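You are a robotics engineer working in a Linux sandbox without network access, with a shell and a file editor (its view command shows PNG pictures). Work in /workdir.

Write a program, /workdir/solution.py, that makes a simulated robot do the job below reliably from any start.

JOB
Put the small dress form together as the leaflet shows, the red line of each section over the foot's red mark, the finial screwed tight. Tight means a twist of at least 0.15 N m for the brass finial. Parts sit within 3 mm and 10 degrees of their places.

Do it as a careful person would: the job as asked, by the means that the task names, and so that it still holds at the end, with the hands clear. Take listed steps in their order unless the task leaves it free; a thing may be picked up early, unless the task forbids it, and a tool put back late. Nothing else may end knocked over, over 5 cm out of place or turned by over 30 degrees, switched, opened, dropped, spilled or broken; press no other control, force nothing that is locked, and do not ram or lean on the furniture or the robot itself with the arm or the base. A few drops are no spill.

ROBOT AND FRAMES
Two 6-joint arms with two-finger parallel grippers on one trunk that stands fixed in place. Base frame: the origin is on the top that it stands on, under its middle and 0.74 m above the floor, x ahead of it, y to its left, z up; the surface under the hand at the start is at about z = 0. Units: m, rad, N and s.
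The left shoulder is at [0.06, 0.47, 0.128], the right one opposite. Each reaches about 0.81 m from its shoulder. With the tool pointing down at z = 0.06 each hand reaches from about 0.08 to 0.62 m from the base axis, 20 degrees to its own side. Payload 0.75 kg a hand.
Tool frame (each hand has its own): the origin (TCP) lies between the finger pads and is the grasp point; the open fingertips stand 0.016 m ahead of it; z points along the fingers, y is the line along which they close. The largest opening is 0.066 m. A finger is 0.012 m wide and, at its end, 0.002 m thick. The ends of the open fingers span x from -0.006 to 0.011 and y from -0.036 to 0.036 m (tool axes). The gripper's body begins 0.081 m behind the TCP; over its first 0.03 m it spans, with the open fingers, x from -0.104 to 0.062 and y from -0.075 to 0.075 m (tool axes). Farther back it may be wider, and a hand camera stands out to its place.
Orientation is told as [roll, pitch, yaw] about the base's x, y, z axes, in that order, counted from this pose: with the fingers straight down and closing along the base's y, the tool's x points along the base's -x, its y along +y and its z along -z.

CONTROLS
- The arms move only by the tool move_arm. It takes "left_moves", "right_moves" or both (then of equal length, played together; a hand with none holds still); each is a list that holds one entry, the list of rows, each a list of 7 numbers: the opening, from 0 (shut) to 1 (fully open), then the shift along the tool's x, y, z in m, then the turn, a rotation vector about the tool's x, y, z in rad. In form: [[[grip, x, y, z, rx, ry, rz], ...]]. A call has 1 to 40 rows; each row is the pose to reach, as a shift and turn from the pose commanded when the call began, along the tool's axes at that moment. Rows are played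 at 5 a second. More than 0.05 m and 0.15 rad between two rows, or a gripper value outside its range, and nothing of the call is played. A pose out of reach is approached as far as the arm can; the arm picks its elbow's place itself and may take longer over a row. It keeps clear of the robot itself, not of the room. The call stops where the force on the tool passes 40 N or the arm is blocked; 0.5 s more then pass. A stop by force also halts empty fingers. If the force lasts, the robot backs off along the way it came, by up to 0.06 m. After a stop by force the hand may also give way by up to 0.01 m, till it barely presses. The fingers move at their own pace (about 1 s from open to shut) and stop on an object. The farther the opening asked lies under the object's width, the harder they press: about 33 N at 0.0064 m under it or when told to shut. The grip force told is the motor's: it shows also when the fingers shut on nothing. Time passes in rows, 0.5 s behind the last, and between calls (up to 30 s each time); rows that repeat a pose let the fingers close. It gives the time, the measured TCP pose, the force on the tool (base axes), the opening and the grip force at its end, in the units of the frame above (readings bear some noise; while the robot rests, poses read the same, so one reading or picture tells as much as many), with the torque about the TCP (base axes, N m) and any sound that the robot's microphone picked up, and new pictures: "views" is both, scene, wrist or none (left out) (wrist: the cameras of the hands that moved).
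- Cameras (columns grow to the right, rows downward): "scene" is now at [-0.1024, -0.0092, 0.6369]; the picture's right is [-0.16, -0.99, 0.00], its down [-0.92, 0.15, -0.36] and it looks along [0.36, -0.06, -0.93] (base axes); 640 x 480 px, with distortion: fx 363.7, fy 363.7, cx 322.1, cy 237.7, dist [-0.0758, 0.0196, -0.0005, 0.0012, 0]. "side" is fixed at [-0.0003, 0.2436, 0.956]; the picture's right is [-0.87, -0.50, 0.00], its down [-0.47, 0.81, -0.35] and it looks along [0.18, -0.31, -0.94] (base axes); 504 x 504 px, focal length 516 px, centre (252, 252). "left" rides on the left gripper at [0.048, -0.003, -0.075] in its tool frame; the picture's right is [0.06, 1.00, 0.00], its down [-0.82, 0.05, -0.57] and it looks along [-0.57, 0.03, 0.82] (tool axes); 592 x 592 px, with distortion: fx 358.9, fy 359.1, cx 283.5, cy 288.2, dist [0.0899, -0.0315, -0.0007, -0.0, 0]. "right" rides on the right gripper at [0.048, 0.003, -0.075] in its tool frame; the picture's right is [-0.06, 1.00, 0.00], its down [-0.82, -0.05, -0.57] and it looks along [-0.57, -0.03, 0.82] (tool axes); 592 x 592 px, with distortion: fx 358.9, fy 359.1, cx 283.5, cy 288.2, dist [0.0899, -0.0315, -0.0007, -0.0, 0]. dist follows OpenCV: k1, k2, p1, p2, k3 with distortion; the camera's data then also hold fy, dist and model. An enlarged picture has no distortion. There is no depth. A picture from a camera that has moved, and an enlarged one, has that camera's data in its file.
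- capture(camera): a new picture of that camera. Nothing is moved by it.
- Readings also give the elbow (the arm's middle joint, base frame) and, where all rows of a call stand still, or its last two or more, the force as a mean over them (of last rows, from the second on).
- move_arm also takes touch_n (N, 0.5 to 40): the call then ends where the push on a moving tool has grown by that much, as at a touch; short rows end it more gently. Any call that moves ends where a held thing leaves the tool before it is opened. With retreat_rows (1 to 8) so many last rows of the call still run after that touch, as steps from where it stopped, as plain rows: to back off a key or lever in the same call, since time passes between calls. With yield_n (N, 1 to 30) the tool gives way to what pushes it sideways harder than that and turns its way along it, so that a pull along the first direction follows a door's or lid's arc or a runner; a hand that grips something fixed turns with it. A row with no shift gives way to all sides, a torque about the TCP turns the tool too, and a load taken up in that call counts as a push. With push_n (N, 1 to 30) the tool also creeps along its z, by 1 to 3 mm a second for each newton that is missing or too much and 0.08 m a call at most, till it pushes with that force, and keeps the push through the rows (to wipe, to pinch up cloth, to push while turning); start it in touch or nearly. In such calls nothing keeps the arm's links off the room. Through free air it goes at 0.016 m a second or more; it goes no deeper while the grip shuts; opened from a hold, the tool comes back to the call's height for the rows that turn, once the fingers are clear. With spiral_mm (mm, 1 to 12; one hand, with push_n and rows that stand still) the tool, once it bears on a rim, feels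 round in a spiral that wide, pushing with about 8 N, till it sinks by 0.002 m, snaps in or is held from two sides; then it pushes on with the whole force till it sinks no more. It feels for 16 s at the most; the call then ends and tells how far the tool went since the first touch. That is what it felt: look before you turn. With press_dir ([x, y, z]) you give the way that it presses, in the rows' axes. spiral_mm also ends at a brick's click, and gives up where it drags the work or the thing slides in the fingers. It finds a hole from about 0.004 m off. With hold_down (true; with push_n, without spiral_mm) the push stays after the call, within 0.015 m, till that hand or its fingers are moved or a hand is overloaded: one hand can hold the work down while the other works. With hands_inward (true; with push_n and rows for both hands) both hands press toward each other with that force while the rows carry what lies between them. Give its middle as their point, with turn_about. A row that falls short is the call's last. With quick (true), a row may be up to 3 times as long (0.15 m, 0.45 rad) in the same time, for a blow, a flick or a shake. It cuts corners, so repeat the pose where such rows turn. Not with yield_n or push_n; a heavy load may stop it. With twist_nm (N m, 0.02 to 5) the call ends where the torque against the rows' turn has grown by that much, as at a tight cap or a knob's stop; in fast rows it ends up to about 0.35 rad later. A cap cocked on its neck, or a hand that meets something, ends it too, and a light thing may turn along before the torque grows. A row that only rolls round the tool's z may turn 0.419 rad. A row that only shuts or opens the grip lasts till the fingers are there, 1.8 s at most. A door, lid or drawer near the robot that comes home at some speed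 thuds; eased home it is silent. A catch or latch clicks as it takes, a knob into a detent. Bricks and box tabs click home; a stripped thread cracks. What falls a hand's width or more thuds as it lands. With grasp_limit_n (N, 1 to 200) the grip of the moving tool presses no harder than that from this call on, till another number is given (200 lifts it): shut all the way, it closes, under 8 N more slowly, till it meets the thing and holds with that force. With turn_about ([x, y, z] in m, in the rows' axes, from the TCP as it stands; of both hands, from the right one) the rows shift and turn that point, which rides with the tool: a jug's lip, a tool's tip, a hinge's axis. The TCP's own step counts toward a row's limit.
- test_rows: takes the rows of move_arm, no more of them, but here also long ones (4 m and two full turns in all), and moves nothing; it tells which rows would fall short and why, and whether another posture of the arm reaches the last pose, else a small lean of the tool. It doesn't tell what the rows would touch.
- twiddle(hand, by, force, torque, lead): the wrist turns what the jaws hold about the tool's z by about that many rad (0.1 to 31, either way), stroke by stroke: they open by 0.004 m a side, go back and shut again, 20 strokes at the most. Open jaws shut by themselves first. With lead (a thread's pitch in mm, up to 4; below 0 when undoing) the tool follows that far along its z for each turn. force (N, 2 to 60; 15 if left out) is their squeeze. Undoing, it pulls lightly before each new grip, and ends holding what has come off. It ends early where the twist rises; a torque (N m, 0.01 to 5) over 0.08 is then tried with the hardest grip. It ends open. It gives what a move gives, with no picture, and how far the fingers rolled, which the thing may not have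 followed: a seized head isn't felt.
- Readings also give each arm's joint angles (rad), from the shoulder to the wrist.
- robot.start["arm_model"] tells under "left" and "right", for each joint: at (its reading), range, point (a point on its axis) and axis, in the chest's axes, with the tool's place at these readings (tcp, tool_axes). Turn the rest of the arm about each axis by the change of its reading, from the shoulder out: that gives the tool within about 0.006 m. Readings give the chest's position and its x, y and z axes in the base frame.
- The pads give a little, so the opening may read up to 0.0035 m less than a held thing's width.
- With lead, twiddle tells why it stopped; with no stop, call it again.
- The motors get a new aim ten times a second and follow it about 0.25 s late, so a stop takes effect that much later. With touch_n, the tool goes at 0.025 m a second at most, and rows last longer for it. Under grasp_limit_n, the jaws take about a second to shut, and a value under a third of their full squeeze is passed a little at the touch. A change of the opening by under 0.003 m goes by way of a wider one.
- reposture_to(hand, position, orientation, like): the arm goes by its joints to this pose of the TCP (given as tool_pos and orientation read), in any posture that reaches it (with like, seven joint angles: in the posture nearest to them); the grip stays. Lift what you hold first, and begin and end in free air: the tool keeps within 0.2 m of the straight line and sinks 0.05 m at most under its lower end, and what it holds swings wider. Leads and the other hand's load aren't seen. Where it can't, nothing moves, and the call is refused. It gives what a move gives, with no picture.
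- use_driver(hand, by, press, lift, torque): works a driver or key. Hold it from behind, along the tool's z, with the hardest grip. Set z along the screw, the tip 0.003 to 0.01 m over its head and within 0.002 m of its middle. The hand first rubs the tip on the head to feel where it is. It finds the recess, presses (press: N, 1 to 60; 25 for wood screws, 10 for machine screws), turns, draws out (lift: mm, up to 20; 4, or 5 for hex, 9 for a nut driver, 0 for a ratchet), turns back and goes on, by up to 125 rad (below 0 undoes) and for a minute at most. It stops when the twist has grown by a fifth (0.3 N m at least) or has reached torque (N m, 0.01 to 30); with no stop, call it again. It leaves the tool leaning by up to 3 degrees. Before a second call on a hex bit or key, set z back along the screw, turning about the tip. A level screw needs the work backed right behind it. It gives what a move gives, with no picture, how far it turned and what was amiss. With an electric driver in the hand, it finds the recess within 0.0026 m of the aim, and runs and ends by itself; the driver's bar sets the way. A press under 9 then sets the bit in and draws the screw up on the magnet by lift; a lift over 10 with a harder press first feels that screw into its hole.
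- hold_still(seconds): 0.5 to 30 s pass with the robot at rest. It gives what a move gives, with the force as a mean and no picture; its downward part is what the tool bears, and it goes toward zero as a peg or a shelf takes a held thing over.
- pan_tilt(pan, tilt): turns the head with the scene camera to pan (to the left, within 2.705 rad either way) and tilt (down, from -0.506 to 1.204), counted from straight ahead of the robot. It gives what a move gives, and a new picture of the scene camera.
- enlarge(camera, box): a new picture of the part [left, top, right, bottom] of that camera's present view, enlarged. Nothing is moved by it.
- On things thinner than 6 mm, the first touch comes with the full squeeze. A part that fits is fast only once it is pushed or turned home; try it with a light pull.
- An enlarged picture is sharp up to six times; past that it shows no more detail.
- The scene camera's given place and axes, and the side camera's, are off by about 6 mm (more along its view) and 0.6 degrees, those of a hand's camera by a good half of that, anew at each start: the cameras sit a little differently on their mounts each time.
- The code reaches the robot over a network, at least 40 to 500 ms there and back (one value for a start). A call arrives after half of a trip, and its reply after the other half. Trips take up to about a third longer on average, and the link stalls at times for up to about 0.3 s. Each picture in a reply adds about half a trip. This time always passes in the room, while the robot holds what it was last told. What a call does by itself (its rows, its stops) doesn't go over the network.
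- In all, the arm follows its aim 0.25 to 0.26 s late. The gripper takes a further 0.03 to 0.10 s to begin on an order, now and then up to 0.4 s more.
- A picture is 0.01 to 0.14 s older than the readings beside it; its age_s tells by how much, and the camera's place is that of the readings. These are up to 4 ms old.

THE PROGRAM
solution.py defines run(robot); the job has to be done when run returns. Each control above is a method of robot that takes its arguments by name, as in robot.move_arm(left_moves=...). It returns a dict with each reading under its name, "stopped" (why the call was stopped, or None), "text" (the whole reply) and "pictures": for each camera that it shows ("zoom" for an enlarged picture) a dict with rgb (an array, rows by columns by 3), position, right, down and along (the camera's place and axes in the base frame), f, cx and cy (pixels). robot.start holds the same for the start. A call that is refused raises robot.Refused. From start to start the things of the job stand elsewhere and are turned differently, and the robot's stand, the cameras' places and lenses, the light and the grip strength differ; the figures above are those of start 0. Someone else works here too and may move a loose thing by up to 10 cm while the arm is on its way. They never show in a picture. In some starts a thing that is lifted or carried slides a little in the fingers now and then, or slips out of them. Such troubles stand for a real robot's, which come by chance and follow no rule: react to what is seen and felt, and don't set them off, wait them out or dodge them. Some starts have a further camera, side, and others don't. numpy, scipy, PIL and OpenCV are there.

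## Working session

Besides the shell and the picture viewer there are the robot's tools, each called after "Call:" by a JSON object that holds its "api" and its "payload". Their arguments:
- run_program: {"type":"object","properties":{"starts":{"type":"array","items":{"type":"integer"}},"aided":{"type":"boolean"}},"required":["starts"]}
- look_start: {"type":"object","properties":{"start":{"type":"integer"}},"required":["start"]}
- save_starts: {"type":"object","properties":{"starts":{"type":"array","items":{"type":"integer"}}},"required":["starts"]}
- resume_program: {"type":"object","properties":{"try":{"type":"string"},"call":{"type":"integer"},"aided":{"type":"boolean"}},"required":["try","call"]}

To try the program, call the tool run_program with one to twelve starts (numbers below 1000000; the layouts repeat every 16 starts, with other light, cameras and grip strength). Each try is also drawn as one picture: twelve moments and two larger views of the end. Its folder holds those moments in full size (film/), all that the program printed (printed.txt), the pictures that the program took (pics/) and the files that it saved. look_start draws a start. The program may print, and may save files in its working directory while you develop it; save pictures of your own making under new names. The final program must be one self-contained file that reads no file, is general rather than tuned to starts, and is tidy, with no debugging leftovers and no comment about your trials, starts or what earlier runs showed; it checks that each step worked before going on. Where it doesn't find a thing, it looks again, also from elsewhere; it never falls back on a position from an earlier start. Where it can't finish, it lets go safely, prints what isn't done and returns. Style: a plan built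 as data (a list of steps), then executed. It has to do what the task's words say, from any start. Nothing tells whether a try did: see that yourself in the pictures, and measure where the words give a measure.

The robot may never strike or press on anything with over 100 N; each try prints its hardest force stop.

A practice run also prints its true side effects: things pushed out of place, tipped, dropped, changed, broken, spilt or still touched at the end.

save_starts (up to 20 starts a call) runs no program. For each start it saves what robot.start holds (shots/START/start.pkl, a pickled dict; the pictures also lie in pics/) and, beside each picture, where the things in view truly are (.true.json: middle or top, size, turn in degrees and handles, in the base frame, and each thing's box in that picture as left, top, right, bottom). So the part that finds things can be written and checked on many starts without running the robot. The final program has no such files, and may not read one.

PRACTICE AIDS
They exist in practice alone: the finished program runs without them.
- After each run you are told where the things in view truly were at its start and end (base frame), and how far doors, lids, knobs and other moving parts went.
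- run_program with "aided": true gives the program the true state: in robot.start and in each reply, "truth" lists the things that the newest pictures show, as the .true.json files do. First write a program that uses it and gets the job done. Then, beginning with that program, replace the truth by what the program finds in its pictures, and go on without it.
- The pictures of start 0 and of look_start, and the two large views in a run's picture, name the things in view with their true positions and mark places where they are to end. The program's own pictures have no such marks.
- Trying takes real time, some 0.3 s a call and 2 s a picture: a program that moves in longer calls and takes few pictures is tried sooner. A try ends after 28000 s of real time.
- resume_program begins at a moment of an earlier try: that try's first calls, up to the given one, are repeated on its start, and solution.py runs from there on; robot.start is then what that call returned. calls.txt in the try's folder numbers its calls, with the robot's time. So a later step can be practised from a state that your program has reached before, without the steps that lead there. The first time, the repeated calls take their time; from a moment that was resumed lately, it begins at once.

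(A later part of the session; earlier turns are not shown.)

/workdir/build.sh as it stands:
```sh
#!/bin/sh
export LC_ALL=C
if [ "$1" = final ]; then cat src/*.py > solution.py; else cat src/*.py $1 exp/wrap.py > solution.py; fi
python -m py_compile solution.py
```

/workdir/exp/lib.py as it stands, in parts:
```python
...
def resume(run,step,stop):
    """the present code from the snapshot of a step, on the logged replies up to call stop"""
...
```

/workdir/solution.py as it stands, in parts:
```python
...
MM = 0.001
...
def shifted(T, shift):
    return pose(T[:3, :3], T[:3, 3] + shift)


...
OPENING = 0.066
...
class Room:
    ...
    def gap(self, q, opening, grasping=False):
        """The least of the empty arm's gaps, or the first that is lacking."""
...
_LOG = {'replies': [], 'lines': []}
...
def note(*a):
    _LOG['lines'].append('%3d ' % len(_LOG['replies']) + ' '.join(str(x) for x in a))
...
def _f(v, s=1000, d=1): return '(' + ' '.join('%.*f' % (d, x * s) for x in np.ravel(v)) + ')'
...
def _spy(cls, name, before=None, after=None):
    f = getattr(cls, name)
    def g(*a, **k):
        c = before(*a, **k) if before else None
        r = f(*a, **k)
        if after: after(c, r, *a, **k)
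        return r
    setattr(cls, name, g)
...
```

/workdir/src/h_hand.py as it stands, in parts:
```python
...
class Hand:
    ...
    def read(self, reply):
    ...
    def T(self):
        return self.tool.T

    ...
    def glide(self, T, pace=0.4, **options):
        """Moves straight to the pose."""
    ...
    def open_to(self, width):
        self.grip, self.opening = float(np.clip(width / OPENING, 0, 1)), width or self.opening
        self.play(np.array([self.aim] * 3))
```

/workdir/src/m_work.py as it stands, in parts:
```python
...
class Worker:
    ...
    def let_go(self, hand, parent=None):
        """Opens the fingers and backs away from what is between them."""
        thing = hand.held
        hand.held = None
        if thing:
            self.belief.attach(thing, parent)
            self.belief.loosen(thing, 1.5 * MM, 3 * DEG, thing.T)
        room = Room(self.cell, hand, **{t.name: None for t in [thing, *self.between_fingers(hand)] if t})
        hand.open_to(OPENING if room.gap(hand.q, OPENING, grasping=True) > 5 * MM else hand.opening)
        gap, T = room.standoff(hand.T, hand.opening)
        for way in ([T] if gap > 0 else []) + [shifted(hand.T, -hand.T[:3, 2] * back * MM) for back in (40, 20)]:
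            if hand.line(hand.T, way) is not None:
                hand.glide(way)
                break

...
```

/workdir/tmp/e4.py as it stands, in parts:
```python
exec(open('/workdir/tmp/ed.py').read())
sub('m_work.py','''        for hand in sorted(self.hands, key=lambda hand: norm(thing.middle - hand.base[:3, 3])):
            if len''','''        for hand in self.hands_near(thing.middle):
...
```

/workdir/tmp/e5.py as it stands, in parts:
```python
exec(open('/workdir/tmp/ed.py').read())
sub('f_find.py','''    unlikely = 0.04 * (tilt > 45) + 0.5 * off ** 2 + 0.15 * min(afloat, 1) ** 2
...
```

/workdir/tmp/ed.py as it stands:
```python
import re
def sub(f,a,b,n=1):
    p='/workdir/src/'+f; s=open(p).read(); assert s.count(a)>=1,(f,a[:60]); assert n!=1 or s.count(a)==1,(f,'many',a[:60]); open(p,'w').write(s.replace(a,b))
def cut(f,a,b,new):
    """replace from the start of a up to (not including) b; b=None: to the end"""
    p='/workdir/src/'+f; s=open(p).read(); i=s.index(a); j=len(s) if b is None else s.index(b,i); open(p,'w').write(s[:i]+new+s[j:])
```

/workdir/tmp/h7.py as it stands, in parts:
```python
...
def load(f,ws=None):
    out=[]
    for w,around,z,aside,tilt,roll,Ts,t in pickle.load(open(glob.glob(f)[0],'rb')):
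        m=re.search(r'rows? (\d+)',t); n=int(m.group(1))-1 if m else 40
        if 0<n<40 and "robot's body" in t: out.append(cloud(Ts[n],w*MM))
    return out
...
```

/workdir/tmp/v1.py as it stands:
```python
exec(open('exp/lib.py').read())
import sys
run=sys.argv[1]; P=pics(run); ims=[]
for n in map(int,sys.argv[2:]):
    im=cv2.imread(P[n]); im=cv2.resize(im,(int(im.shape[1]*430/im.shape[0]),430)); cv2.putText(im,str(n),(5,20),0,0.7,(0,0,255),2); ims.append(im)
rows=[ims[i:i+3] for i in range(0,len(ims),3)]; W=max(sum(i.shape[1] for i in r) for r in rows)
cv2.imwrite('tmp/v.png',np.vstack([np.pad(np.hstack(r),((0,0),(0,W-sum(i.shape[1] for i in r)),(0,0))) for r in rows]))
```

```bash
cd /workdir; export LC_ALL=C OMP_NUM_THREADS=1; python - <<'E'
import pickle,glob,numpy as np
L=pickle.load(open('runs/048_start147/log.pkl','rb'))
for n in (270,271,272,273):
    nm,k,r=L['replies'][n-1]; print(n,nm,{a:(np.shape(b) if 'moves' in a else b) for a,b in k.items()},r['right_tool_pos'],r['right_ft_force'],r['right_torque'],r['right_joint angles'])
print(L['replies'][271][2]['text'][:600])
E
grep -h -A8 "PUSH foot" runs/048_*/notes.txt runs/045_*/notes.txt | grep "push \|move" | awk '/push /{printf "\n%s ",$0; c=0; next} {c++; if(c>=3) printf "| %s", substr($0,index($0,"to "))}' | cut -c1-250; python tmp/v1.py 048_start147 269 277 278; sed -n '/def glide/,/def settle/p' src/h_hand.py
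```

```text
270 move_arm {'right_moves': (1, 11, 7)} [0.1987, -0.0454, 0.0105] [1.7, 2.8, 0.3] [-0.02, 0.04, 0.04] [0.951, 0.49, 0.0, 1.84, 0.944, 0.974, -0.525]
271 move_arm {'right_moves': (1, 7, 7)} [0.198, -0.0473, 0.0078] [-0.7, 0.0, -1.0] [0.0, -0.05, -0.07] [0.949, 0.497, 0.0, 1.84, 0.941, 0.981, -0.522]
272 move_arm {'right_moves': (1, 17, 7)} [0.1842, -0.0234, 0.0081] [0.2, -0.7, -0.4] [0.03, 0.03, -0.01] [1.012, 0.513, 0.0, 1.805, 0.96, 0.932, -0.457]
273 move_arm {'right_moves': (1, 3, 7)} [0.1725, -0.012, 0.0286] [-9.7, 6.1, 15.4] [0.04, 0.35, -0.19] [1.037, 0.482, 0.0, 1.796, 0.998, 0.948, -0.447]
clock: 780.6
left_tool_pos: [0.3354, 0.4622, 0.2805]
left_orientation: [-0.08, -0.045, 0.021]
left_ft_force: [0.0, 0.4, 0.1]
left_torque: [-0.02, 0.01, 0.0]
left_grip_width: 0.066
left_finger_force: 0.0
left_joint angles: [-0.03, -0.293, 0.0, 1.707, 0.082, 1.684, -0.002]
left_elbow: [0.03, 0.4691, 0.4318]
right_tool_pos: [0.1842, -0.0234, 0.0081]
right_orientation: [0.733, -0.002, 0.824]
right_ft_force: [0.2, -0.7, -0.4]
right_torque: [0.03, 0.03, -0.01]
right_grip_width: 0.0
right_finger_force: 0.1
right_joint angles: [1.012, 0.513, 0.0, 1.805, 0.96, 0.932, -0.457]
right_elbow: [0.1659, -0.30

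252   push left (273.4 45.4 15.5) (-0.4 -0.6 -0.7) (-21.0 -36.4 0.0) 
253   push right (265.5 -29.9 15.7) (-0.4 0.6 -0.7) (-16.5 28.6 0.0) 
473   push left (191.9 36.8 15.7) (-0.5 -0.5 -0.7) (-23.3 -23.3 0.0) 
273   push right (279.0 -36.5 16.1) (-0.4 0.6 -0.7) (-21.0 36.4 0.0) 
266   push right (204.7 -41.6 16.0) (-0.5 0.5 -0.7) (-29.7 29.7 0.0) 
298   push left (219.1 19.7 16.0) (-0.5 -0.5 -0.7) (-17.0 -17.0 0.0) 
 97   push right (119.6 -50.5 18.8) (0.2 0.4 -0.9) (21.0 36.4 0.0) | to (140 -10 16) err (-5.1 -2.9 -2.3)(-0.8 0.2 0.2) F (-3 -5 -2)
296   push right (231.0 -63.3 15.6) (-0.4 0.6 -0.7) (-21.0 36.4 0.0) 
259   push right (225.0 -62.4 15.9) (-0.4 0.6 -0.7) (-21.0 36.4 0.0) 
287   push right (280.1 -32.9 15.9) (-0.4 0.6 -0.7) (-21.0 36.4 0.0) 
251   push right (210.1 -38.1 16.0) (-0.5 0.5 -0.7) (-29.7 29.7 0.0) 
275   push left (222.1 19.0 15.7) (-0.5 -0.5 -0.7) (-17.0 -17.0 0.0) 
 97   push right (118.8 -47.1 18.9) (0.2 0.4 -0.9) (21.0 36.4 0.0) 
265   push right (231.0 -61.9 15.9) (-0.4 0.6 -0.7) (-21.0 36.4 0.0) 
282   push left (303.7 22.6 15.9) (-0.4 -0.6 -0.7) (-21.0 -36.4 0.0) 
243   push left (234.5 29.9 15.6) (-0.5 -0.5 -0.7) (-23.3 -23.3 0.0) 
288   push left (277.7 37.2 15.6) (-0.4 -0.6 -0.7) (-16.5 -28.6 0.0) 
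330   push left (219.6 20.6 15.7) (-0.6 -0.4 -0.7) (-36.4 -21.0 0.0) 
    def glide(self, T, pace=0.4, **options):
        """Moves straight to the pose."""
        goal, line = self.joints(T), self.line(self.T, T)
        if goal is None:
            raise Trouble(f"the {self.side} hand can't reach that far")
        if line is None and apart(self.T, T) > 30 * MM:
            raise Trouble(f"the {self.side} hand can't go straight there")
        self.follow([np.linspace(self.q, goal, 4) if line is None else line], pace, **options)

    def settle(self, T, within, tries, spot=(0, 0, 0), weights=1.0):
```

View /workdir/tmp/v.png

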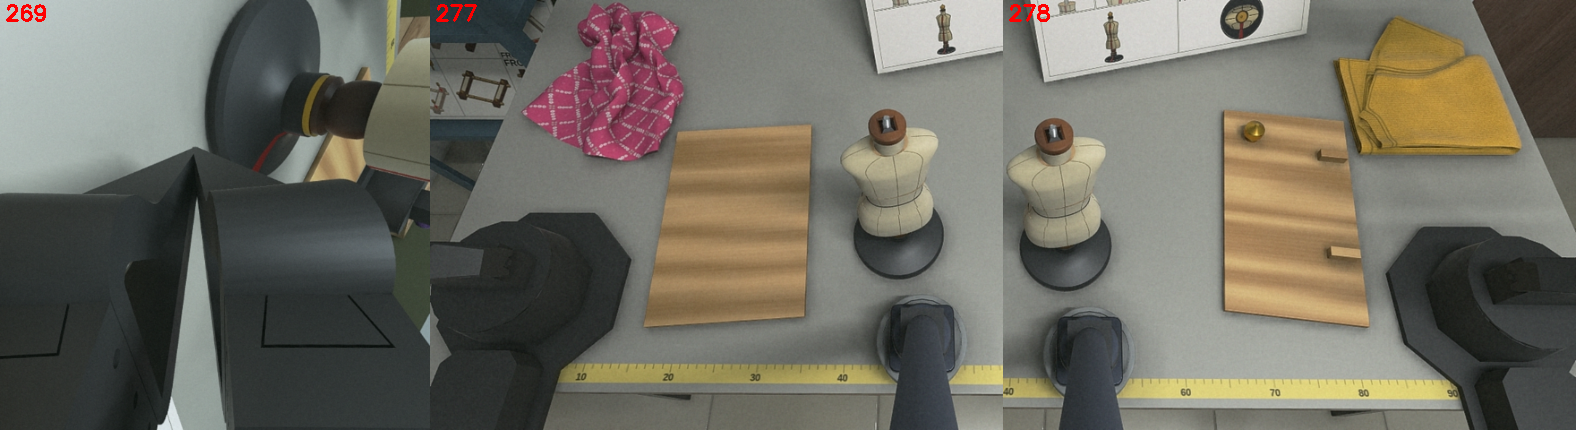

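```bash
cd /workdir; export LC_ALL=C OMP_NUM_THREADS=1; grep -n "def open_to" -A10 src/h_hand.py; cat > tmp/e6.py <<'E'
exec(open('/workdir/tmp/ed.py').read())
sub('m_work.py','''        """Opens the fingers and backs away from what is between them."""''','''        """Opens the fingers and backs away from what is between them. Empty ones with no room to open back first."""''')
sub('m_work.py','''        hand.open_to(OPENING if room.gap(hand.q, OPENING, grasping=True) > 5 * MM else hand.opening)
''','''        if hand.width < 2 * MM and room.gap(hand.q, hand.opening, grasping=True) < 0:
            hand.glide(shifted(hand.T, -hand.T[:3, 2] * 40 * MM))
        hand.open_to(OPENING if room.gap(hand.q, OPENING, grasping=True) > 5 * MM else hand.opening)
''')
E
python tmp/e6.py; awk 'length>120' src/*.py; cat > tmp/s8.py <<'E'
exec(open('exp/lib.py').read())
_spy(Hand,'glide',before=lambda h,T,*a,**k: note('  GLIDE',_f(h.T[:3,3]),'->',_f(T[:3,3])))
b=resume('048_start147',11,272); print('\n'.join(l[:130] for l in _LOG['lines'][-7:]))
E
python tmp/s8.py; ./build.sh final; python -m pyflakes solution.py 2>&1 | head; python - <<'E'
import re,ast
s=open('/workdir/solution.py').read(); t=ast.parse(s)
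names=[n.name for n in ast.walk(t) if isinstance(n,(ast.FunctionDef,ast.ClassDef))]+[x.id for n in t.body if isinstance(n,ast.Assign) for tg in n.targets for x in ast.walk(tg) if isinstance(x,ast.Name)]
print([n for n in set(names) if len(re.findall(r'\b'+n+r'\b',s))<2 ]); print(len(s.splitlines()),[w for w in ('truth','open(','pickle','start ','trial','debug','note(') if w in s])
E
grep -n "#" solution.py | grep -v "^[0-9]*:# ---" | cut -c1-150; grep -n "start \|trial" solution.py | cut -c1-140
```

```text
211:    def open_to(self, width):
212-        self.grip, self.opening = float(np.clip(width / OPENING, 0, 1)), width or self.opening
213-        self.play(np.array([self.aim] * 3))
Trying to screw the finial on: the right hand was stopped in row 14 (right hand): the force on the tool passed its limit at 40 N (the readings are from after the stop); the commanded pose is now the measured one.
271   move right 1 to (204 -42 16) err (-0.4 -0.4 -0.5)(-0.3 0.2 -0.0) F (-1 0 -1)
271   GLIDE (203.8 -42.4 15.5) -> (168.8 -6.7 16.0)
272 move_arm STOPPED stopped in row 14 (right hand): the force on the tool passed its limit at 40 N (the readings are from after t
272 TROUBLE the right hand was stopped in row 14 (right hand): the force on the tool passed its limit at 40 N (the readings are fr
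272 RECOVER 15s
272 LET_GO right 15s
272   GLIDE (190.1 -18.8 15.6) -> (209.4 -39.3 44.1)
python3.13: No module named pyflakes
[]
2686 ['start ', 'trial']
376:# Each has z up its axis from its underside, and its front (the red line) toward -y.
406:RESTS = Shape([Prism([(z + end, -20, 20, -20, -6) for end in (-6, 6)]) for z in (78.5, 214.5)])  # in the pole's frame
408:# Brightness, redness and yellowness as logarithms relative to the table's: lowest and highest.
442:FACE_DOWN = 114  # the bust's tilt when it lies on its chest
805:# Joint angles are the same for both arms here, and poses count from the shoulder.
892:# The link that each piece rides on, its shape, and how far it keeps off things when it has to come close.
906:# What the robot keeps its own arms off: each pedestal, from its shoulder, and the head's mast.
919:MISHAPS = (Trouble, ValueError, IndexError, cv2.error)  # a reckoning that breaks down is met like any other trouble
1128:LEVERS = np.array([0.45, 0.45, 0.4, 0.15, 0.22, 0.12])  # about how far each joint moves the hand, in m a rad
1316:    # pictures
1349:    # what pictures tell
2116:        if thing.name == "finial":  # a shiny ball tells little of its distance, so it is only let slide down
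2285:TIGHT = 0.15  # N m
2286:AWKWARD = 0.85  # the cost of a hold above which the stand is better moved
2287:STROKE = 2.75  # rad of the last joint, either way
207:        self.edges = np.array([(start + run * (j + 0.5) / n, unit(run), a, b) for start, run, a, b in lines
1235:        for trial in range(500):
1236:            side, spread = trial % 2, min(0.004 * trial, 0.12) * random.random() / LEVERS
1240:                       if trial else goal)
```

```bash
cd /workdir; export LC_ALL=C; sed -i 's/\btrial\b/round_/g' src/i_room.py; awk 'length>120' src/*.py; ./build.sh final; rm -rf old/src_ctx12; cp -r src old/src_ctx12; cp solution.py old/final_a.py; tail -22 solution.py; grep -c "_LOG\|note(" solution.py
```

```text
]
ATTEMPTS = 12


def carry_out(builder, step):
    for _ in range(ATTEMPTS):
        try:
            step.skill(builder, *step.arguments)
            return True
        except MISHAPS as trouble:
            print(f"Trying to {step.title}: {trouble}.")
            builder.recover()
    return False


def run(robot):
    builder = Builder(robot)
    for number, step in enumerate(PLAN):
        if not carry_out(builder, step):
            print("Not done: " + "; ".join(left.title for left in PLAN[number:]) + ".")
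            return
    print("The dress form is put together.")
0
```

Call:
{"api": "run_program", "payload": {"starts": [154,155,156,157,158,159,160,161,162,163,164,165]}}

```text
start 154: the program ran to its end; ended at 974 s after 386 calls; force stops 0; side effects: none; picture: runs/049_start154/film.png
truly, at the start (base frame, m): iron foot middle [0.26, -0.044, 0.02], turned -142.0 degrees; square pole middle [0.117, -0.286, 0.028], turned 90.0 degrees; wooden column middle [0.118, 0.063, 0.018], turned -149.0 degrees; hip section middle [0.167, 0.177, 0.033], turned -14.0 degrees; waist section middle [0.008, 0.185, 0.027], turned 30.0 degrees; bust section middle [0.157, 0.299, 0.044], turned -11.0 degrees; neck piece middle [0.164, -0.349, 0.01], turned -28.0 degrees; neck plate middle [0.249, 0.091, 0.005], turned 38.0 degrees; brass finial middle [0.069, -0.237, 0.023], turned -68.0 degrees; pink scarf middle [0.395, 0.458, 0.018], its own corners [[0.434, 0.433, 0.001], [0.495, 0.54, 0.001], [0.3, 0.551, 0.001], [0.266, 0.391, 0.001]], 37% lying open; yellow t-shirt middle [0.372, -0.494, 0.009], its own corners (two of the hem, then the upper outer ends) [[0.438, -0.373, 0.002], [0.431, -0.375, 0.016], [0.509, -0.475, 0.009], [0.518, -0.485, 0.01]], the middle of its top edge [0.276, -0.397, 0.023], 32% lying open; pole board middle [0.119, -0.226, 0.011], turned -90.0 degrees; section board middle [0.158, 0.22, 0.004], turned -90.0 degrees; dress form leaflet middle [0.55, -0.129, 0.133], turned -81.0 degrees
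truly, at the end (base frame, m): iron foot middle [0.241, -0.082, 0.02], turned -145.0 degrees; square pole middle [0.241, -0.082, 0.146], turned -143.0 degrees; wooden column middle [0.241, -0.082, 0.062], turned -53.0 degrees; hip section middle [0.241, -0.083, 0.105], turned -145.0 degrees; waist section middle [0.24, -0.081, 0.15], turned -143.0 degrees; bust section middle [0.238, -0.078, 0.207], turned -145.0 degrees; neck piece middle [0.241, -0.081, 0.252], turned -145.0 degrees; neck plate middle [0.241, -0.081, 0.267], turned 125.0 degrees; brass finial middle [0.241, -0.082, 0.286], turned -131.0 degrees; pink scarf middle [0.395, 0.458, 0.018], its own corners [[0.434, 0.433, 0.001], [0.495, 0.54, 0.001], [0.3, 0.551, 0.001], [0.266, 0.391, 0.001]], 37% lying open; yellow t-shirt middle [0.372, -0.494, 0.009], its own corners (two of the hem, then the upper outer ends) [[0.438, -0.373, 0.002], [0.431, -0.375, 0.016], [0.509, -0.475, 0.009], [0.518, -0.485, 0.01]], the middle of its top edge [0.276, -0.397, 0.023], 32% lying open; section board middle [0.158, 0.22, 0.004], turned -90.0 degrees; pole board middle [0.119, -0.226, 0.011], turned -90.0 degrees; dress form leaflet middle [0.55, -0.129, 0.133], turned -81.0 degrees
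The dress form is put together.

start 155: the program ran to its end; ended at 995 s after 380 calls; force stops 0; side effects: none; picture: runs/049_start155/film.png
truly, at the start (base frame, m): iron foot middle [0.181, -0.022, 0.02], turned -117.0 degrees; square pole middle [0.156, -0.34, 0.028], turned 90.0 degrees; wooden column middle [0.016, -0.184, 0.022], turned 124.0 degrees; hip section middle [0.312, -0.036, 0.025], turned -82.0 degrees; waist section middle [0.026, 0.123, 0.029], turned -112.0 degrees; bust section middle [0.155, 0.152, 0.044], turned 160.0 degrees; neck piece middle [0.323, -0.208, 0.01], turned 143.0 degrees; neck plate middle [0.297, 0.227, 0.013], turned 158.0 degrees; brass finial middle [0.17, -0.137, 0.015], turned -9.0 degrees; pink scarf middle [0.395, 0.408, 0.018], its own corners [[0.434, 0.383, 0.001], [0.495, 0.49, 0.001], [0.3, 0.501, 0.001], [0.266, 0.341, 0.001]], 37% lying open; yellow t-shirt middle [0.372, -0.544, 0.009], its own corners (two of the hem, then the upper outer ends) [[0.438, -0.423, 0.002], [0.431, -0.425, 0.016], [0.509, -0.525, 0.009], [0.518, -0.535, 0.01]], the middle of its top edge [0.276, -0.447, 0.023], 32% lying open; dress form leaflet middle [0.49, -0.185, 0.133], turned -96.0 degrees; pole board middle [0.158, -0.28, 0.011], turned -90.0 degrees; section board middle [0.163, 0.186, 0.004], turned -92.0 degrees
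truly, at the end (base frame, m): iron foot middle [0.159, -0.05, 0.02], turned -124.0 degrees; square pole middle [0.16, -0.049, 0.146], turned -124.0 degrees; wooden column middle [0.16, -0.049, 0.062], turned -125.0 degrees; hip section middle [0.161, -0.05, 0.105], turned -126.0 degrees; waist section middle [0.159, -0.049, 0.151], turned -126.0 degrees; bust section middle [0.156, -0.048, 0.207], turned -125.0 degrees; neck piece middle [0.159, -0.05, 0.252], turned -126.0 degrees; neck plate middle [0.159, -0.05, 0.267], turned -125.0 degrees; brass finial middle [0.16, -0.049, 0.286], turned -61.0 degrees; pink scarf middle [0.395, 0.408, 0.018], its own corners [[0.434, 0.383, 0.001], [0.495, 0.49, 0.001], [0.3, 0.501, 0.001], [0.266, 0.341, 0.001]], 37% lying open; yellow t-shirt middle [0.372, -0.544, 0.009], its own corners (two of the hem, then the upper outer ends) [[0.438, -0.423, 0.002], [0.431, -0.425, 0.016], [0.509, -0.525, 0.009], [0.518, -0.535, 0.01]], the middle of its top edge [0.276, -0.447, 0.023], 32% lying open; dress form leaflet middle [0.49, -0.185, 0.133], turned -96.0 degrees; pole board middle [0.158, -0.279, 0.011], turned -90.0 degrees; section board middle [0.163, 0.186, 0.004], turned -92.0 degrees
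Trying to slide on the column: there is no room to take the column.
The dress form is put together.

start 156: the program ran to its end; ended at 1184 s after 426 calls; force stops 0; side effects: none; picture: runs/049_start156/film.png
truly, at the start (base frame, m): iron foot middle [0.241, -0.036, 0.02], turned 30.0 degrees; square pole middle [0.156, -0.34, 0.028], turned 90.0 degrees; wooden column middle [0.22, -0.219, 0.026], turned 160.0 degrees; hip section middle [0.34, 0.142, 0.025], turned -97.0 degrees; waist section middle [0.102, 0.132, 0.029], turned 177.0 degrees; bust section middle [0.136, 0.281, 0.042], turned -79.0 degrees; neck piece middle [0.289, -0.21, 0.018], turned 115.0 degrees; neck plate middle [0.1, 0.014, 0.005], turned -17.0 degrees; brass finial middle [0.308, -0.161, 0.015], turned 83.0 degrees; yellow t-shirt middle [0.372, -0.544, 0.009], its own corners (two of the hem, then the upper outer ends) [[0.438, -0.423, 0.002], [0.431, -0.425, 0.016], [0.509, -0.525, 0.009], [0.518, -0.535, 0.01]], the middle of its top edge [0.276, -0.447, 0.023], 32% lying open; dress form leaflet middle [0.554, -0.238, 0.133], turned -91.0 degrees; section board middle [0.134, 0.177, 0.004], turned -93.0 degrees; pole board middle [0.158, -0.28, 0.011], turned -90.0 degrees
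truly, at the end (base frame, m): iron foot middle [0.221, -0.066, 0.02], turned 35.0 degrees; square pole middle [0.221, -0.066, 0.146], turned -147.0 degrees; wooden column middle [0.221, -0.065, 0.062], turned -149.0 degrees; hip section middle [0.221, -0.064, 0.105], turned 31.0 degrees; waist section middle [0.221, -0.067, 0.151], turned 31.0 degrees; bust section middle [0.223, -0.069, 0.207], turned 33.0 degrees; neck piece middle [0.221, -0.066, 0.252], turned 31.0 degrees; neck plate middle [0.221, -0.066, 0.267], turned -148.0 degrees; brass finial middle [0.221, -0.066, 0.286], turned -91.0 degrees; pink scarf middle [0.395, 0.408, 0.018], its own corners [[0.434, 0.383, 0.001], [0.495, 0.49, 0.001], [0.3, 0.501, 0.001], [0.266, 0.341, 0.001]], 37% lying open; yellow t-shirt middle [0.372, -0.544, 0.009], its own corners (two of the hem, then the upper outer ends) [[0.438, -0.423, 0.002], [0.431, -0.425, 0.016], [0.509, -0.525, 0.009], [0.518, -0.535, 0.01]], the middle of its top edge [0.276, -0.447, 0.023], 32% lying open; dress form leaflet middle [0.554, -0.238, 0.133], turned -91.0 degrees; pole board middle [0.158, -0.28, 0.011], turned -90.0 degrees
Trying to slide on the hip section: the hip isn't where it was.
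The dress form is put together.

start 157: the program ran to its end; ended at 1218 s after 454 calls; force stops 0; side effects: none; picture: runs/049_start157/film.png
truly, at the start (base frame, m): iron foot middle [0.142, -0.014, 0.02], turned 26.0 degrees; square pole middle [0.202, -0.316, 0.028], turned 100.0 degrees; wooden column middle [0.334, -0.108, 0.018], turned 44.0 degrees; hip section middle [0.192, 0.313, 0.033], turned 6.0 degrees; waist section middle [0.104, 0.119, 0.028], turned 89.0 degrees; bust section middle [0.3, 0.065, 0.036], turned -110.0 degrees; neck piece middle [0.126, -0.228, 0.018], turned -91.0 degrees; neck plate middle [0.047, 0.348, 0.005], turned 96.0 degrees; brass finial middle [0.226, 0.094, 0.015], turned 169.0 degrees; dress form leaflet middle [0.48, -0.084, 0.133], turned -93.0 degrees; pole board middle [0.193, -0.257, 0.011], turned -80.0 degrees; section board middle [0.158, 0.22, 0.004], turned -90.0 degrees; yellow t-shirt middle [0.372, -0.494, 0.009], its own corners (two of the hem, then the upper outer ends) [[0.438, -0.373, 0.002], [0.431, -0.374, 0.016], [0.509, -0.475, 0.009], [0.519, -0.485, 0.01]], the middle of its top edge [0.276, -0.397, 0.023], 32% lying open; pink scarf middle [0.395, 0.458, 0.018], its own corners [[0.434, 0.434, 0.001], [0.495, 0.54, 0.001], [0.3, 0.551, 0.001], [0.266, 0.391, 0.001]], 37% lying open
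truly, at the end (base frame, m): iron foot middle [0.106, -0.037, 0.02], turned 21.0 degrees; square pole middle [0.107, -0.037, 0.146], turned -160.0 degrees; wooden column middle [0.107, -0.036, 0.062], turned -160.0 degrees; hip section middle [0.106, -0.035, 0.105], turned 21.0 degrees; waist section middle [0.107, -0.038, 0.151], turned 21.0 degrees; bust section middle [0.108, -0.04, 0.207], turned 21.0 degrees; neck piece middle [0.107, -0.037, 0.252], turned -71.0 degrees; neck plate middle [0.107, -0.037, 0.267], turned -69.0 degrees; brass finial middle [0.107, -0.037, 0.286], turned -122.0 degrees; pink scarf middle [0.395, 0.458, 0.018], its own corners [[0.434, 0.434, 0.001], [0.495, 0.54, 0.001], [0.3, 0.551, 0.001], [0.266, 0.391, 0.001]], 37% lying open; yellow t-shirt middle [0.372, -0.494, 0.009], its own corners (two of the hem, then the upper outer ends) [[0.438, -0.373, 0.002], [0.431, -0.374, 0.016], [0.509, -0.475, 0.009], [0.519, -0.485, 0.01]], the middle of its top edge [0.276, -0.397, 0.023], 32% lying open; pole board middle [0.193, -0.257, 0.011], turned -80.0 degrees; section board middle [0.158, 0.22, 0.004], turned -90.0 degrees
Trying to slide on the bust section: the bust isn't where it was.
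Trying to screw the finial on: the left hand was stopped in row 10 (left hand): the held thing left the tool; the commanded pose is now the measured one.
The dress form is put together.

start 158: the program ran to its end; ended at 1126 s after 464 calls; force stops 0; side effects: none; picture: runs/049_start158/film.png
truly, at the start (base frame, m): iron foot middle [0.238, -0.02, 0.02], turned -3.0 degrees; square pole middle [0.144, -0.302, 0.028], turned 88.0 degrees; wooden column middle [0.277, -0.127, 0.018], turned -62.0 degrees; hip section middle [0.3, 0.271, 0.033], turned -37.0 degrees; waist section middle [0.093, 0.14, 0.029], turned 130.0 degrees; bust section middle [0.16, 0.246, 0.044], turned -92.0 degrees; neck piece middle [0.332, -0.193, 0.01], turned -126.0 degrees; neck plate middle [0.021, 0.322, 0.009], turned 159.0 degrees; brass finial middle [0.141, -0.166, 0.023], turned -170.0 degrees; yellow t-shirt middle [0.372, -0.494, 0.009], its own corners (two of the hem, then the upper outer ends) [[0.438, -0.373, 0.002], [0.431, -0.374, 0.016], [0.509, -0.475, 0.009], [0.519, -0.485, 0.01]], the middle of its top edge [0.276, -0.397, 0.023], 32% lying open; dress form leaflet middle [0.508, -0.086, 0.133], turned -94.0 degrees; section board middle [0.163, 0.216, 0.004], turned -92.0 degrees; pole board middle [0.148, -0.242, 0.011], turned -92.0 degrees
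truly, at the end (base frame, m): iron foot middle [0.218, -0.058, 0.02], turned -3.0 degrees; square pole middle [0.219, -0.058, 0.146], turned 87.0 degrees; wooden column middle [0.219, -0.058, 0.062], turned 84.0 degrees; hip section middle [0.219, -0.057, 0.105], turned -4.0 degrees; waist section middle [0.219, -0.059, 0.151], turned -6.0 degrees; bust section middle [0.219, -0.062, 0.207], turned -4.0 degrees; neck piece middle [0.219, -0.058, 0.252], turned -95.0 degrees; neck plate middle [0.219, -0.058, 0.267], turned -4.0 degrees; brass finial middle [0.219, -0.058, 0.286], turned 62.0 degrees; pink scarf middle [0.395, 0.458, 0.018], its own corners [[0.434, 0.434, 0.001], [0.495, 0.54, 0.001], [0.3, 0.551, 0.001], [0.266, 0.391, 0.001]], 37% lying open; yellow t-shirt middle [0.372, -0.494, 0.009], its own corners (two of the hem, then the upper outer ends) [[0.438, -0.373, 0.002], [0.431, -0.374, 0.016], [0.509, -0.475, 0.009], [0.519, -0.485, 0.01]], the middle of its top edge [0.276, -0.397, 0.023], 32% lying open; pole board middle [0.148, -0.242, 0.011], turned -92.0 degrees; section board middle [0.163, 0.216, 0.004], turned -92.0 degrees
Trying to screw the finial on: the finial leans otherwise than it seemed.
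Trying to screw the finial on: the finial doesn't go on.
Trying to screw the finial on: the finial leans otherwise than it seemed.
Trying to screw the finial on: the finial leans otherwise than it seemed.
The dress form is put together.

start 159: the program ran to its end; ended at 1113 s after 447 calls; force stops 0; side effects: none; picture: runs/049_start159/film.png
truly, at the start (base frame, m): iron foot middle [0.232, 0.035, 0.02], turned -113.0 degrees; square pole middle [0.123, -0.308, 0.028], turned 89.0 degrees; wooden column middle [0.212, -0.128, 0.018], turned 56.0 degrees; hip section middle [0.251, 0.2, 0.032], turned 29.0 degrees; waist section middle [-0.006, 0.241, 0.029], turned 99.0 degrees; bust section middle [0.182, 0.298, 0.044], turned 22.0 degrees; neck piece middle [0.244, -0.076, 0.01], turned -173.0 degrees; neck plate middle [0.096, 0.287, 0.013], turned -21.0 degrees; brass finial middle [0.071, -0.087, 0.015], turned 179.0 degrees; dress form leaflet middle [0.492, -0.169, 0.133], turned -90.0 degrees; pole board middle [0.126, -0.248, 0.011], turned -91.0 degrees; pink scarf middle [0.345, 0.458, 0.018], its own corners [[0.384, 0.433, 0.001], [0.445, 0.54, 0.001], [0.25, 0.551, 0.001], [0.216, 0.391, 0.001]], 37% lying open; section board middle [0.108, 0.22, 0.004], turned -90.0 degrees; yellow t-shirt middle [0.322, -0.494, 0.009], its own corners (two of the hem, then the upper outer ends) [[0.388, -0.373, 0.002], [0.381, -0.374, 0.016], [0.459, -0.475, 0.009], [0.469, -0.485, 0.01]], the middle of its top edge [0.226, -0.397, 0.023], 32% lying open
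truly, at the end (base frame, m): iron foot middle [0.215, 0.064, 0.02], turned -106.0 degrees; square pole middle [0.215, 0.065, 0.146], turned -105.0 degrees; wooden column middle [0.214, 0.064, 0.062], turned 74.0 degrees; hip section middle [0.216, 0.064, 0.105], turned -107.0 degrees; waist section middle [0.214, 0.065, 0.15], turned -106.0 degrees; bust section middle [0.211, 0.065, 0.207], turned -105.0 degrees; neck piece middle [0.215, 0.065, 0.252], turned 164.0 degrees; neck plate middle [0.215, 0.065, 0.267], turned 74.0 degrees; brass finial middle [0.215, 0.065, 0.286], turned 60.0 degrees; pink scarf middle [0.345, 0.458, 0.018], its own corners [[0.384, 0.433, 0.001], [0.445, 0.54, 0.001], [0.25, 0.551, 0.001], [0.216, 0.391, 0.001]], 37% lying open; yellow t-shirt middle [0.322, -0.494, 0.009], its own corners (two of the hem, then the upper outer ends) [[0.388, -0.373, 0.002], [0.381, -0.374, 0.016], [0.459, -0.475, 0.009], [0.469, -0.485, 0.01]], the middle of its top edge [0.226, -0.397, 0.023], 32% lying open; dress form leaflet middle [0.492, -0.169, 0.133], turned -90.0 degrees; pole board middle [0.126, -0.248, 0.011], turned -91.0 degrees; section board middle [0.108, 0.219, 0.004], turned -90.0 degrees
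Trying to stand the pole in the foot: the pole doesn't go on.
Trying to slide on the neck plate: the fingers closed to 0 mm on the plate.
The dress form is put together.

start 160: the program ran to its end; ended at 1707 s after 567 calls; force stops 0; side effects: none; picture: runs/049_start160/film.png
truly, at the start (base frame, m): iron foot middle [0.134, -0.019, 0.02], turned -90.0 degrees; square pole middle [0.156, -0.29, 0.028], turned 90.0 degrees; wooden column middle [0.215, -0.165, 0.026], turned -78.0 degrees; hip section middle [-0.014, 0.185, 0.025], turned 97.0 degrees; waist section middle [0.3, -0.067, 0.021], turned -41.0 degrees; bust section middle [0.201, 0.109, 0.041], turned 83.0 degrees; neck piece middle [0.103, 0.079, 0.01], turned 48.0 degrees; neck plate middle [0.352, 0.184, 0.005], turned 153.0 degrees; brass finial middle [0.078, -0.117, 0.015], turned -121.0 degrees; dress form leaflet middle [0.535, -0.107, 0.133], turned -85.0 degrees; pole board middle [0.158, -0.23, 0.011], turned -90.0 degrees; section board middle [0.158, 0.22, 0.004], turned -90.0 degrees; yellow t-shirt middle [0.372, -0.494, 0.009], its own corners (two of the hem, then the upper outer ends) [[0.438, -0.373, 0.002], [0.431, -0.374, 0.016], [0.509, -0.475, 0.009], [0.519, -0.485, 0.01]], the middle of its top edge [0.276, -0.397, 0.023], 32% lying open
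truly, at the end (base frame, m): iron foot middle [0.156, -0.056, 0.02], turned -88.0 degrees; square pole middle [0.156, -0.056, 0.146], turned -178.0 degrees; wooden column middle [0.155, -0.057, 0.062], turned 91.0 degrees; hip section middle [0.157, -0.056, 0.105], turned -90.0 degrees; waist section middle [0.155, -0.057, 0.151], turned -90.0 degrees; bust section middle [0.151, -0.056, 0.207], turned -88.0 degrees; neck piece middle [0.156, -0.056, 0.252], turned 91.0 degrees; neck plate middle [0.156, -0.056, 0.267], turned 179.0 degrees; brass finial middle [0.156, -0.056, 0.286], turned -130.0 degrees; pink scarf middle [0.395, 0.458, 0.018], its own corners [[0.434, 0.434, 0.001], [0.495, 0.54, 0.001], [0.3, 0.551, 0.001], [0.266, 0.391, 0.001]], 37% lying open; yellow t-shirt middle [0.372, -0.494, 0.009], its own corners (two of the hem, then the upper outer ends) [[0.438, -0.373, 0.002], [0.431, -0.374, 0.016], [0.509, -0.475, 0.009], [0.519, -0.485, 0.01]], the middle of its top edge [0.276, -0.397, 0.023], 32% lying open; pole board middle [0.158, -0.23, 0.011], turned -90.0 degrees; section board middle [0.158, 0.22, 0.004], turned -90.0 degrees
Trying to slide on the column: the column isn't where it was.
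Trying to screw the finial on: the right hand was stopped in row 10 (right hand): the held thing left the tool; the commanded pose is now the measured one.
Trying to screw the finial on: there is no room to take the finial.
Trying to screw the finial on: the right hand can't reach that far.
Trying to screw the finial on: the left hand can't reach that far.
The dress form is put together.

start 161: the program ran to its end; ended at 974 s after 368 calls; force stops 0; side effects: none; picture: runs/049_start161/film.png
truly, at the start (base frame, m): iron foot middle [0.19, -0.076, 0.02], turned -91.0 degrees; square pole middle [0.17, -0.336, 0.028], turned 94.0 degrees; wooden column middle [0.328, -0.132, 0.018], turned 52.0 degrees; hip section middle [0.345, 0.112, 0.031], turned -9.0 degrees; waist section middle [0.154, 0.091, 0.029], turned -9.0 degrees; bust section middle [0.074, 0.333, 0.036], turned -153.0 degrees; neck piece middle [0.11, -0.255, 0.018], turned 14.0 degrees; neck plate middle [0.24, 0.051, 0.005], turned -119.0 degrees; brass finial middle [0.074, -0.076, 0.015], turned 180.0 degrees; pink scarf middle [0.395, 0.408, 0.018], its own corners [[0.434, 0.383, 0.001], [0.495, 0.49, 0.001], [0.3, 0.501, 0.001], [0.266, 0.341, 0.001]], 37% lying open; yellow t-shirt middle [0.372, -0.544, 0.009], its own corners (two of the hem, then the upper outer ends) [[0.438, -0.423, 0.002], [0.431, -0.425, 0.016], [0.509, -0.525, 0.009], [0.518, -0.535, 0.01]], the middle of its top edge [0.276, -0.447, 0.023], 32% lying open; dress form leaflet middle [0.528, -0.174, 0.133], turned -110.0 degrees; pole board middle [0.167, -0.276, 0.011], turned -86.0 degrees; section board middle [0.203, 0.171, 0.004], turned -97.0 degrees
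truly, at the end (base frame, m): iron foot middle [0.19, -0.076, 0.02], turned -91.0 degrees; square pole middle [0.191, -0.076, 0.146], turned 88.0 degrees; wooden column middle [0.191, -0.077, 0.062], turned 87.0 degrees; hip section middle [0.192, -0.077, 0.105], turned -93.0 degrees; waist section middle [0.19, -0.077, 0.151], turned -94.0 degrees; bust section middle [0.187, -0.076, 0.207], turned -93.0 degrees; neck piece middle [0.191, -0.077, 0.252], turned 87.0 degrees; neck plate middle [0.191, -0.077, 0.267], turned -89.0 degrees; brass finial middle [0.191, -0.076, 0.286], turned 88.0 degrees; pink scarf middle [0.395, 0.408, 0.018], its own corners [[0.434, 0.383, 0.001], [0.495, 0.49, 0.001], [0.3, 0.501, 0.001], [0.266, 0.341, 0.001]], 37% lying open; yellow t-shirt middle [0.372, -0.544, 0.009], its own corners (two of the hem, then the upper outer ends) [[0.438, -0.423, 0.002], [0.431, -0.425, 0.016], [0.509, -0.525, 0.009], [0.518, -0.535, 0.01]], the middle of its top edge [0.276, -0.447, 0.023], 32% lying open; pole board middle [0.167, -0.276, 0.011], turned -86.0 degrees; dress form leaflet middle [0.528, -0.174, 0.133], turned -110.0 degrees; section board middle [0.203, 0.171, 0.004], turned -97.0 degrees
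The dress form is put together.

start 162: the program ran to its end; ended at 1237 s after 517 calls; force stops 0; side effects: none; picture: runs/049_start162/film.png
truly, at the start (base frame, m): iron foot middle [0.238, 0.032, 0.02], turned -28.0 degrees; square pole middle [0.178, -0.317, 0.028], turned 88.0 degrees; wooden column middle [0.207, -0.088, 0.018], turned -7.0 degrees; hip section middle [0.331, 0.232, 0.03], turned 49.0 degrees; waist section middle [-0.008, 0.312, 0.021], turned 91.0 degrees; bust section middle [0.004, 0.183, 0.036], turned 42.0 degrees; neck piece middle [0.288, -0.262, 0.018], turned 73.0 degrees; neck plate middle [0.183, 0.366, 0.005], turned 12.0 degrees; brass finial middle [0.089, -0.09, 0.015], turned 106.0 degrees; dress form leaflet middle [0.527, -0.133, 0.133], turned -99.0 degrees; pole board middle [0.182, -0.257, 0.011], turned -92.0 degrees; section board middle [0.172, 0.226, 0.004], turned -89.0 degrees; yellow t-shirt middle [0.372, -0.494, 0.009], its own corners (two of the hem, then the upper outer ends) [[0.438, -0.373, 0.002], [0.431, -0.374, 0.016], [0.509, -0.475, 0.009], [0.519, -0.485, 0.01]], the middle of its top edge [0.276, -0.397, 0.023], 32% lying open
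truly, at the end (base frame, m): iron foot middle [0.215, 0.073, 0.02], turned -29.0 degrees; square pole middle [0.215, 0.073, 0.146], turned -117.0 degrees; wooden column middle [0.215, 0.073, 0.062], turned -28.0 degrees; hip section middle [0.216, 0.074, 0.105], turned -29.0 degrees; waist section middle [0.215, 0.072, 0.151], turned -29.0 degrees; bust section middle [0.213, 0.069, 0.207], turned -29.0 degrees; neck piece middle [0.215, 0.073, 0.252], turned 152.0 degrees; neck plate middle [0.215, 0.073, 0.267], turned 152.0 degrees; brass finial middle [0.215, 0.073, 0.286], turned 77.0 degrees; pink scarf middle [0.395, 0.458, 0.018], its own corners [[0.434, 0.434, 0.001], [0.495, 0.54, 0.001], [0.3, 0.551, 0.001], [0.266, 0.391, 0.001]], 37% lying open; yellow t-shirt middle [0.372, -0.494, 0.009], its own corners (two of the hem, then the upper outer ends) [[0.438, -0.373, 0.002], [0.431, -0.374, 0.016], [0.509, -0.475, 0.009], [0.519, -0.485, 0.01]], the middle of its top edge [0.276, -0.397, 0.023], 32% lying open; pole board middle [0.182, -0.257, 0.011], turned -92.0 degrees; section board middle [0.17, 0.227, 0.004], turned -89.0 degrees; dress form leaflet middle [0.527, -0.133, 0.133], turned -99.0 degrees
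Trying to slide on the column: the column isn't where it was.
Trying to slide on the waist section: the left hand was stopped in row 24 (left hand): the held thing left the tool; the commanded pose is now the measured one.
Trying to slide on the neck piece: the neck doesn't go on.
The dress form is put together.

start 163: the program ran to its end; ended at 1092 s after 428 calls; force stops 0; side effects: none; picture: runs/049_start163/film.png
truly, at the start (base frame, m): iron foot middle [0.154, 0.011, 0.02], turned 107.0 degrees; square pole middle [0.181, -0.321, 0.028], turned 84.0 degrees; wooden column middle [0.065, -0.173, 0.026], turned 35.0 degrees; hip section middle [0.332, 0.197, 0.029], turned 144.0 degrees; waist section middle [-0.003, 0.151, 0.021], turned 150.0 degrees; bust section middle [0.223, 0.193, 0.044], turned 119.0 degrees; neck piece middle [0.288, -0.073, 0.01], turned 130.0 degrees; neck plate middle [0.098, 0.291, 0.013], turned 63.0 degrees; brass finial middle [0.297, -0.226, 0.023], turned 118.0 degrees; dress form leaflet middle [0.534, -0.114, 0.133], turned -77.0 degrees; pole board middle [0.189, -0.262, 0.011], turned -96.0 degrees; section board middle [0.16, 0.244, 0.004], turned -86.0 degrees; yellow t-shirt middle [0.372, -0.494, 0.009], its own corners (two of the hem, then the upper outer ends) [[0.438, -0.373, 0.002], [0.431, -0.375, 0.016], [0.509, -0.475, 0.009], [0.518, -0.485, 0.01]], the middle of its top edge [0.276, -0.397, 0.023], 32% lying open; pink scarf middle [0.395, 0.458, 0.018], its own corners [[0.434, 0.433, 0.001], [0.495, 0.54, 0.001], [0.3, 0.551, 0.001], [0.266, 0.391, 0.001]], 37% lying open
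truly, at the end (base frame, m): iron foot middle [0.127, 0.044, 0.02], turned 105.0 degrees; square pole middle [0.127, 0.043, 0.146], turned -165.0 degrees; wooden column middle [0.127, 0.043, 0.062], turned -167.0 degrees; hip section middle [0.126, 0.043, 0.105], turned 103.0 degrees; waist section middle [0.127, 0.043, 0.151], turned 103.0 degrees; bust section middle [0.13, 0.044, 0.207], turned 103.0 degrees; neck piece middle [0.127, 0.043, 0.252], turned 106.0 degrees; neck plate middle [0.126, 0.043, 0.267], turned 103.0 degrees; brass finial middle [0.127, 0.043, 0.286], turned -42.0 degrees; pink scarf middle [0.395, 0.458, 0.018], its own corners [[0.434, 0.433, 0.001], [0.495, 0.54, 0.001], [0.3, 0.551, 0.001], [0.266, 0.391, 0.001]], 37% lying open; yellow t-shirt middle [0.372, -0.494, 0.009], its own corners (two of the hem, then the upper outer ends) [[0.438, -0.373, 0.002], [0.431, -0.375, 0.016], [0.509, -0.475, 0.009], [0.518, -0.485, 0.01]], the middle of its top edge [0.276, -0.397, 0.023], 32% lying open; pole board middle [0.189, -0.262, 0.011], turned -96.0 degrees; section board middle [0.16, 0.244, 0.004], turned -86.0 degrees
Trying to slide on the neck plate: the plate isn't where it was.
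The dress form is put together.

start 164: the program ran to its end; ended at 1073 s after 427 calls; force stops 0; side effects: none; picture: runs/049_start164/film.png
truly, at the start (base frame, m): iron foot middle [0.166, -0.035, 0.02], turned 97.0 degrees; square pole middle [0.134, -0.283, 0.028], turned 82.0 degrees; wooden column middle [0.177, -0.193, 0.026], turned -134.0 degrees; hip section middle [0.226, 0.153, 0.033], turned 172.0 degrees; waist section middle [0.078, 0.308, 0.029], turned 23.0 degrees; bust section middle [0.263, 0.263, 0.044], turned 116.0 degrees; neck piece middle [0.316, 0.064, 0.01], turned -3.0 degrees; neck plate middle [-0.019, 0.313, 0.005], turned 168.0 degrees; brass finial middle [0.119, -0.14, 0.023], turned -7.0 degrees; dress form leaflet middle [0.546, -0.133, 0.133], turned -108.0 degrees; pole board middle [0.144, -0.224, 0.011], turned -98.0 degrees; section board middle [0.162, 0.228, 0.004], turned -94.0 degrees; pink scarf middle [0.395, 0.458, 0.018], its own corners [[0.434, 0.433, 0.001], [0.495, 0.54, 0.001], [0.3, 0.551, 0.001], [0.266, 0.391, 0.001]], 37% lying open; yellow t-shirt middle [0.372, -0.494, 0.009], its own corners (two of the hem, then the upper outer ends) [[0.438, -0.373, 0.002], [0.431, -0.375, 0.016], [0.509, -0.475, 0.009], [0.518, -0.485, 0.01]], the middle of its top edge [0.276, -0.397, 0.023], 32% lying open
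truly, at the end (base frame, m): iron foot middle [0.151, -0.056, 0.02], turned 87.0 degrees; square pole middle [0.151, -0.056, 0.146], turned 177.0 degrees; wooden column middle [0.151, -0.056, 0.062], turned 176.0 degrees; hip section middle [0.15, -0.056, 0.105], turned 86.0 degrees; waist section middle [0.151, -0.057, 0.151], turned 85.0 degrees; bust section middle [0.155, -0.056, 0.207], turned 85.0 degrees; neck piece middle [0.151, -0.057, 0.252], turned -4.0 degrees; neck plate middle [0.151, -0.057, 0.267], turned -5.0 degrees; brass finial middle [0.151, -0.056, 0.286], turned 34.0 degrees; pink scarf middle [0.395, 0.458, 0.018], its own corners [[0.434, 0.433, 0.001], [0.495, 0.54, 0.001], [0.3, 0.551, 0.001], [0.266, 0.391, 0.001]], 37% lying open; yellow t-shirt middle [0.372, -0.494, 0.009], its own corners (two of the hem, then the upper outer ends) [[0.438, -0.373, 0.002], [0.431, -0.375, 0.016], [0.509, -0.475, 0.009], [0.518, -0.485, 0.01]], the middle of its top edge [0.276, -0.397, 0.023], 32% lying open; section board middle [0.162, 0.228, 0.004], turned -94.0 degrees; pole board middle [0.144, -0.223, 0.011], turned -98.0 degrees
Trying to screw the finial on: the finial isn't seen in the fingers.
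The dress form is put together.

start 165: the program ran to its end; ended at 971 s after 395 calls; force stops 0; side effects: none; picture: runs/049_start165/film.png
truly, at the start (base frame, m): iron foot middle [0.139, -0.035, 0.02], turned 104.0 degrees; square pole middle [0.195, -0.315, 0.028], turned 84.0 degrees; wooden column middle [0.175, -0.216, 0.026], turned -84.0 degrees; hip section middle [0.288, 0.21, 0.033], turned -113.0 degrees; waist section middle [0.05, 0.207, 0.029], turned -132.0 degrees; bust section middle [0.19, 0.118, 0.035], turned -23.0 degrees; neck piece middle [0.25, -0.106, 0.01], turned 94.0 degrees; neck plate middle [-0.002, 0.343, 0.005], turned 77.0 degrees; brass finial middle [0.108, 0.118, 0.023], turned 95.0 degrees; dress form leaflet middle [0.554, -0.198, 0.133], turned -92.0 degrees; pole board middle [0.203, -0.255, 0.011], turned -96.0 degrees; section board middle [0.164, 0.206, 0.004], turned -94.0 degrees; yellow t-shirt middle [0.372, -0.494, 0.009], its own corners (two of the hem, then the upper outer ends) [[0.438, -0.373, 0.002], [0.431, -0.375, 0.016], [0.509, -0.475, 0.009], [0.518, -0.485, 0.01]], the middle of its top edge [0.276, -0.397, 0.023], 32% lying open; pink scarf middle [0.395, 0.458, 0.018], its own corners [[0.434, 0.433, 0.001], [0.495, 0.54, 0.001], [0.3, 0.551, 0.001], [0.266, 0.391, 0.001]], 37% lying open
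truly, at the end (base frame, m): iron foot middle [0.139, -0.035, 0.02], turned 104.0 degrees; square pole middle [0.138, -0.035, 0.146], turned -167.0 degrees; wooden column middle [0.139, -0.035, 0.062], turned 102.0 degrees; hip section middle [0.137, -0.035, 0.105], turned 102.0 degrees; waist section middle [0.139, -0.034, 0.151], turned 102.0 degrees; bust section middle [0.142, -0.034, 0.207], turned 102.0 degrees; neck piece middle [0.138, -0.035, 0.252], turned -168.0 degrees; neck plate middle [0.138, -0.035, 0.267], turned -78.0 degrees; brass finial middle [0.138, -0.035, 0.286], turned 114.0 degrees; pink scarf middle [0.395, 0.458, 0.018], its own corners [[0.434, 0.433, 0.001], [0.495, 0.54, 0.001], [0.3, 0.551, 0.001], [0.266, 0.391, 0.001]], 37% lying open; yellow t-shirt middle [0.372, -0.494, 0.009], its own corners (two of the hem, then the upper outer ends) [[0.438, -0.373, 0.002], [0.431, -0.375, 0.016], [0.509, -0.475, 0.009], [0.518, -0.485, 0.01]], the middle of its top edge [0.276, -0.397, 0.023], 32% lying open; pole board middle [0.203, -0.255, 0.011], turned -96.0 degrees; dress form leaflet middle [0.554, -0.198, 0.133], turned -92.0 degrees; section board middle [0.164, 0.206, 0.004], turned -94.0 degrees
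Trying to slide on the neck piece: the neck isn't where it was.
The dress form is put together.
```

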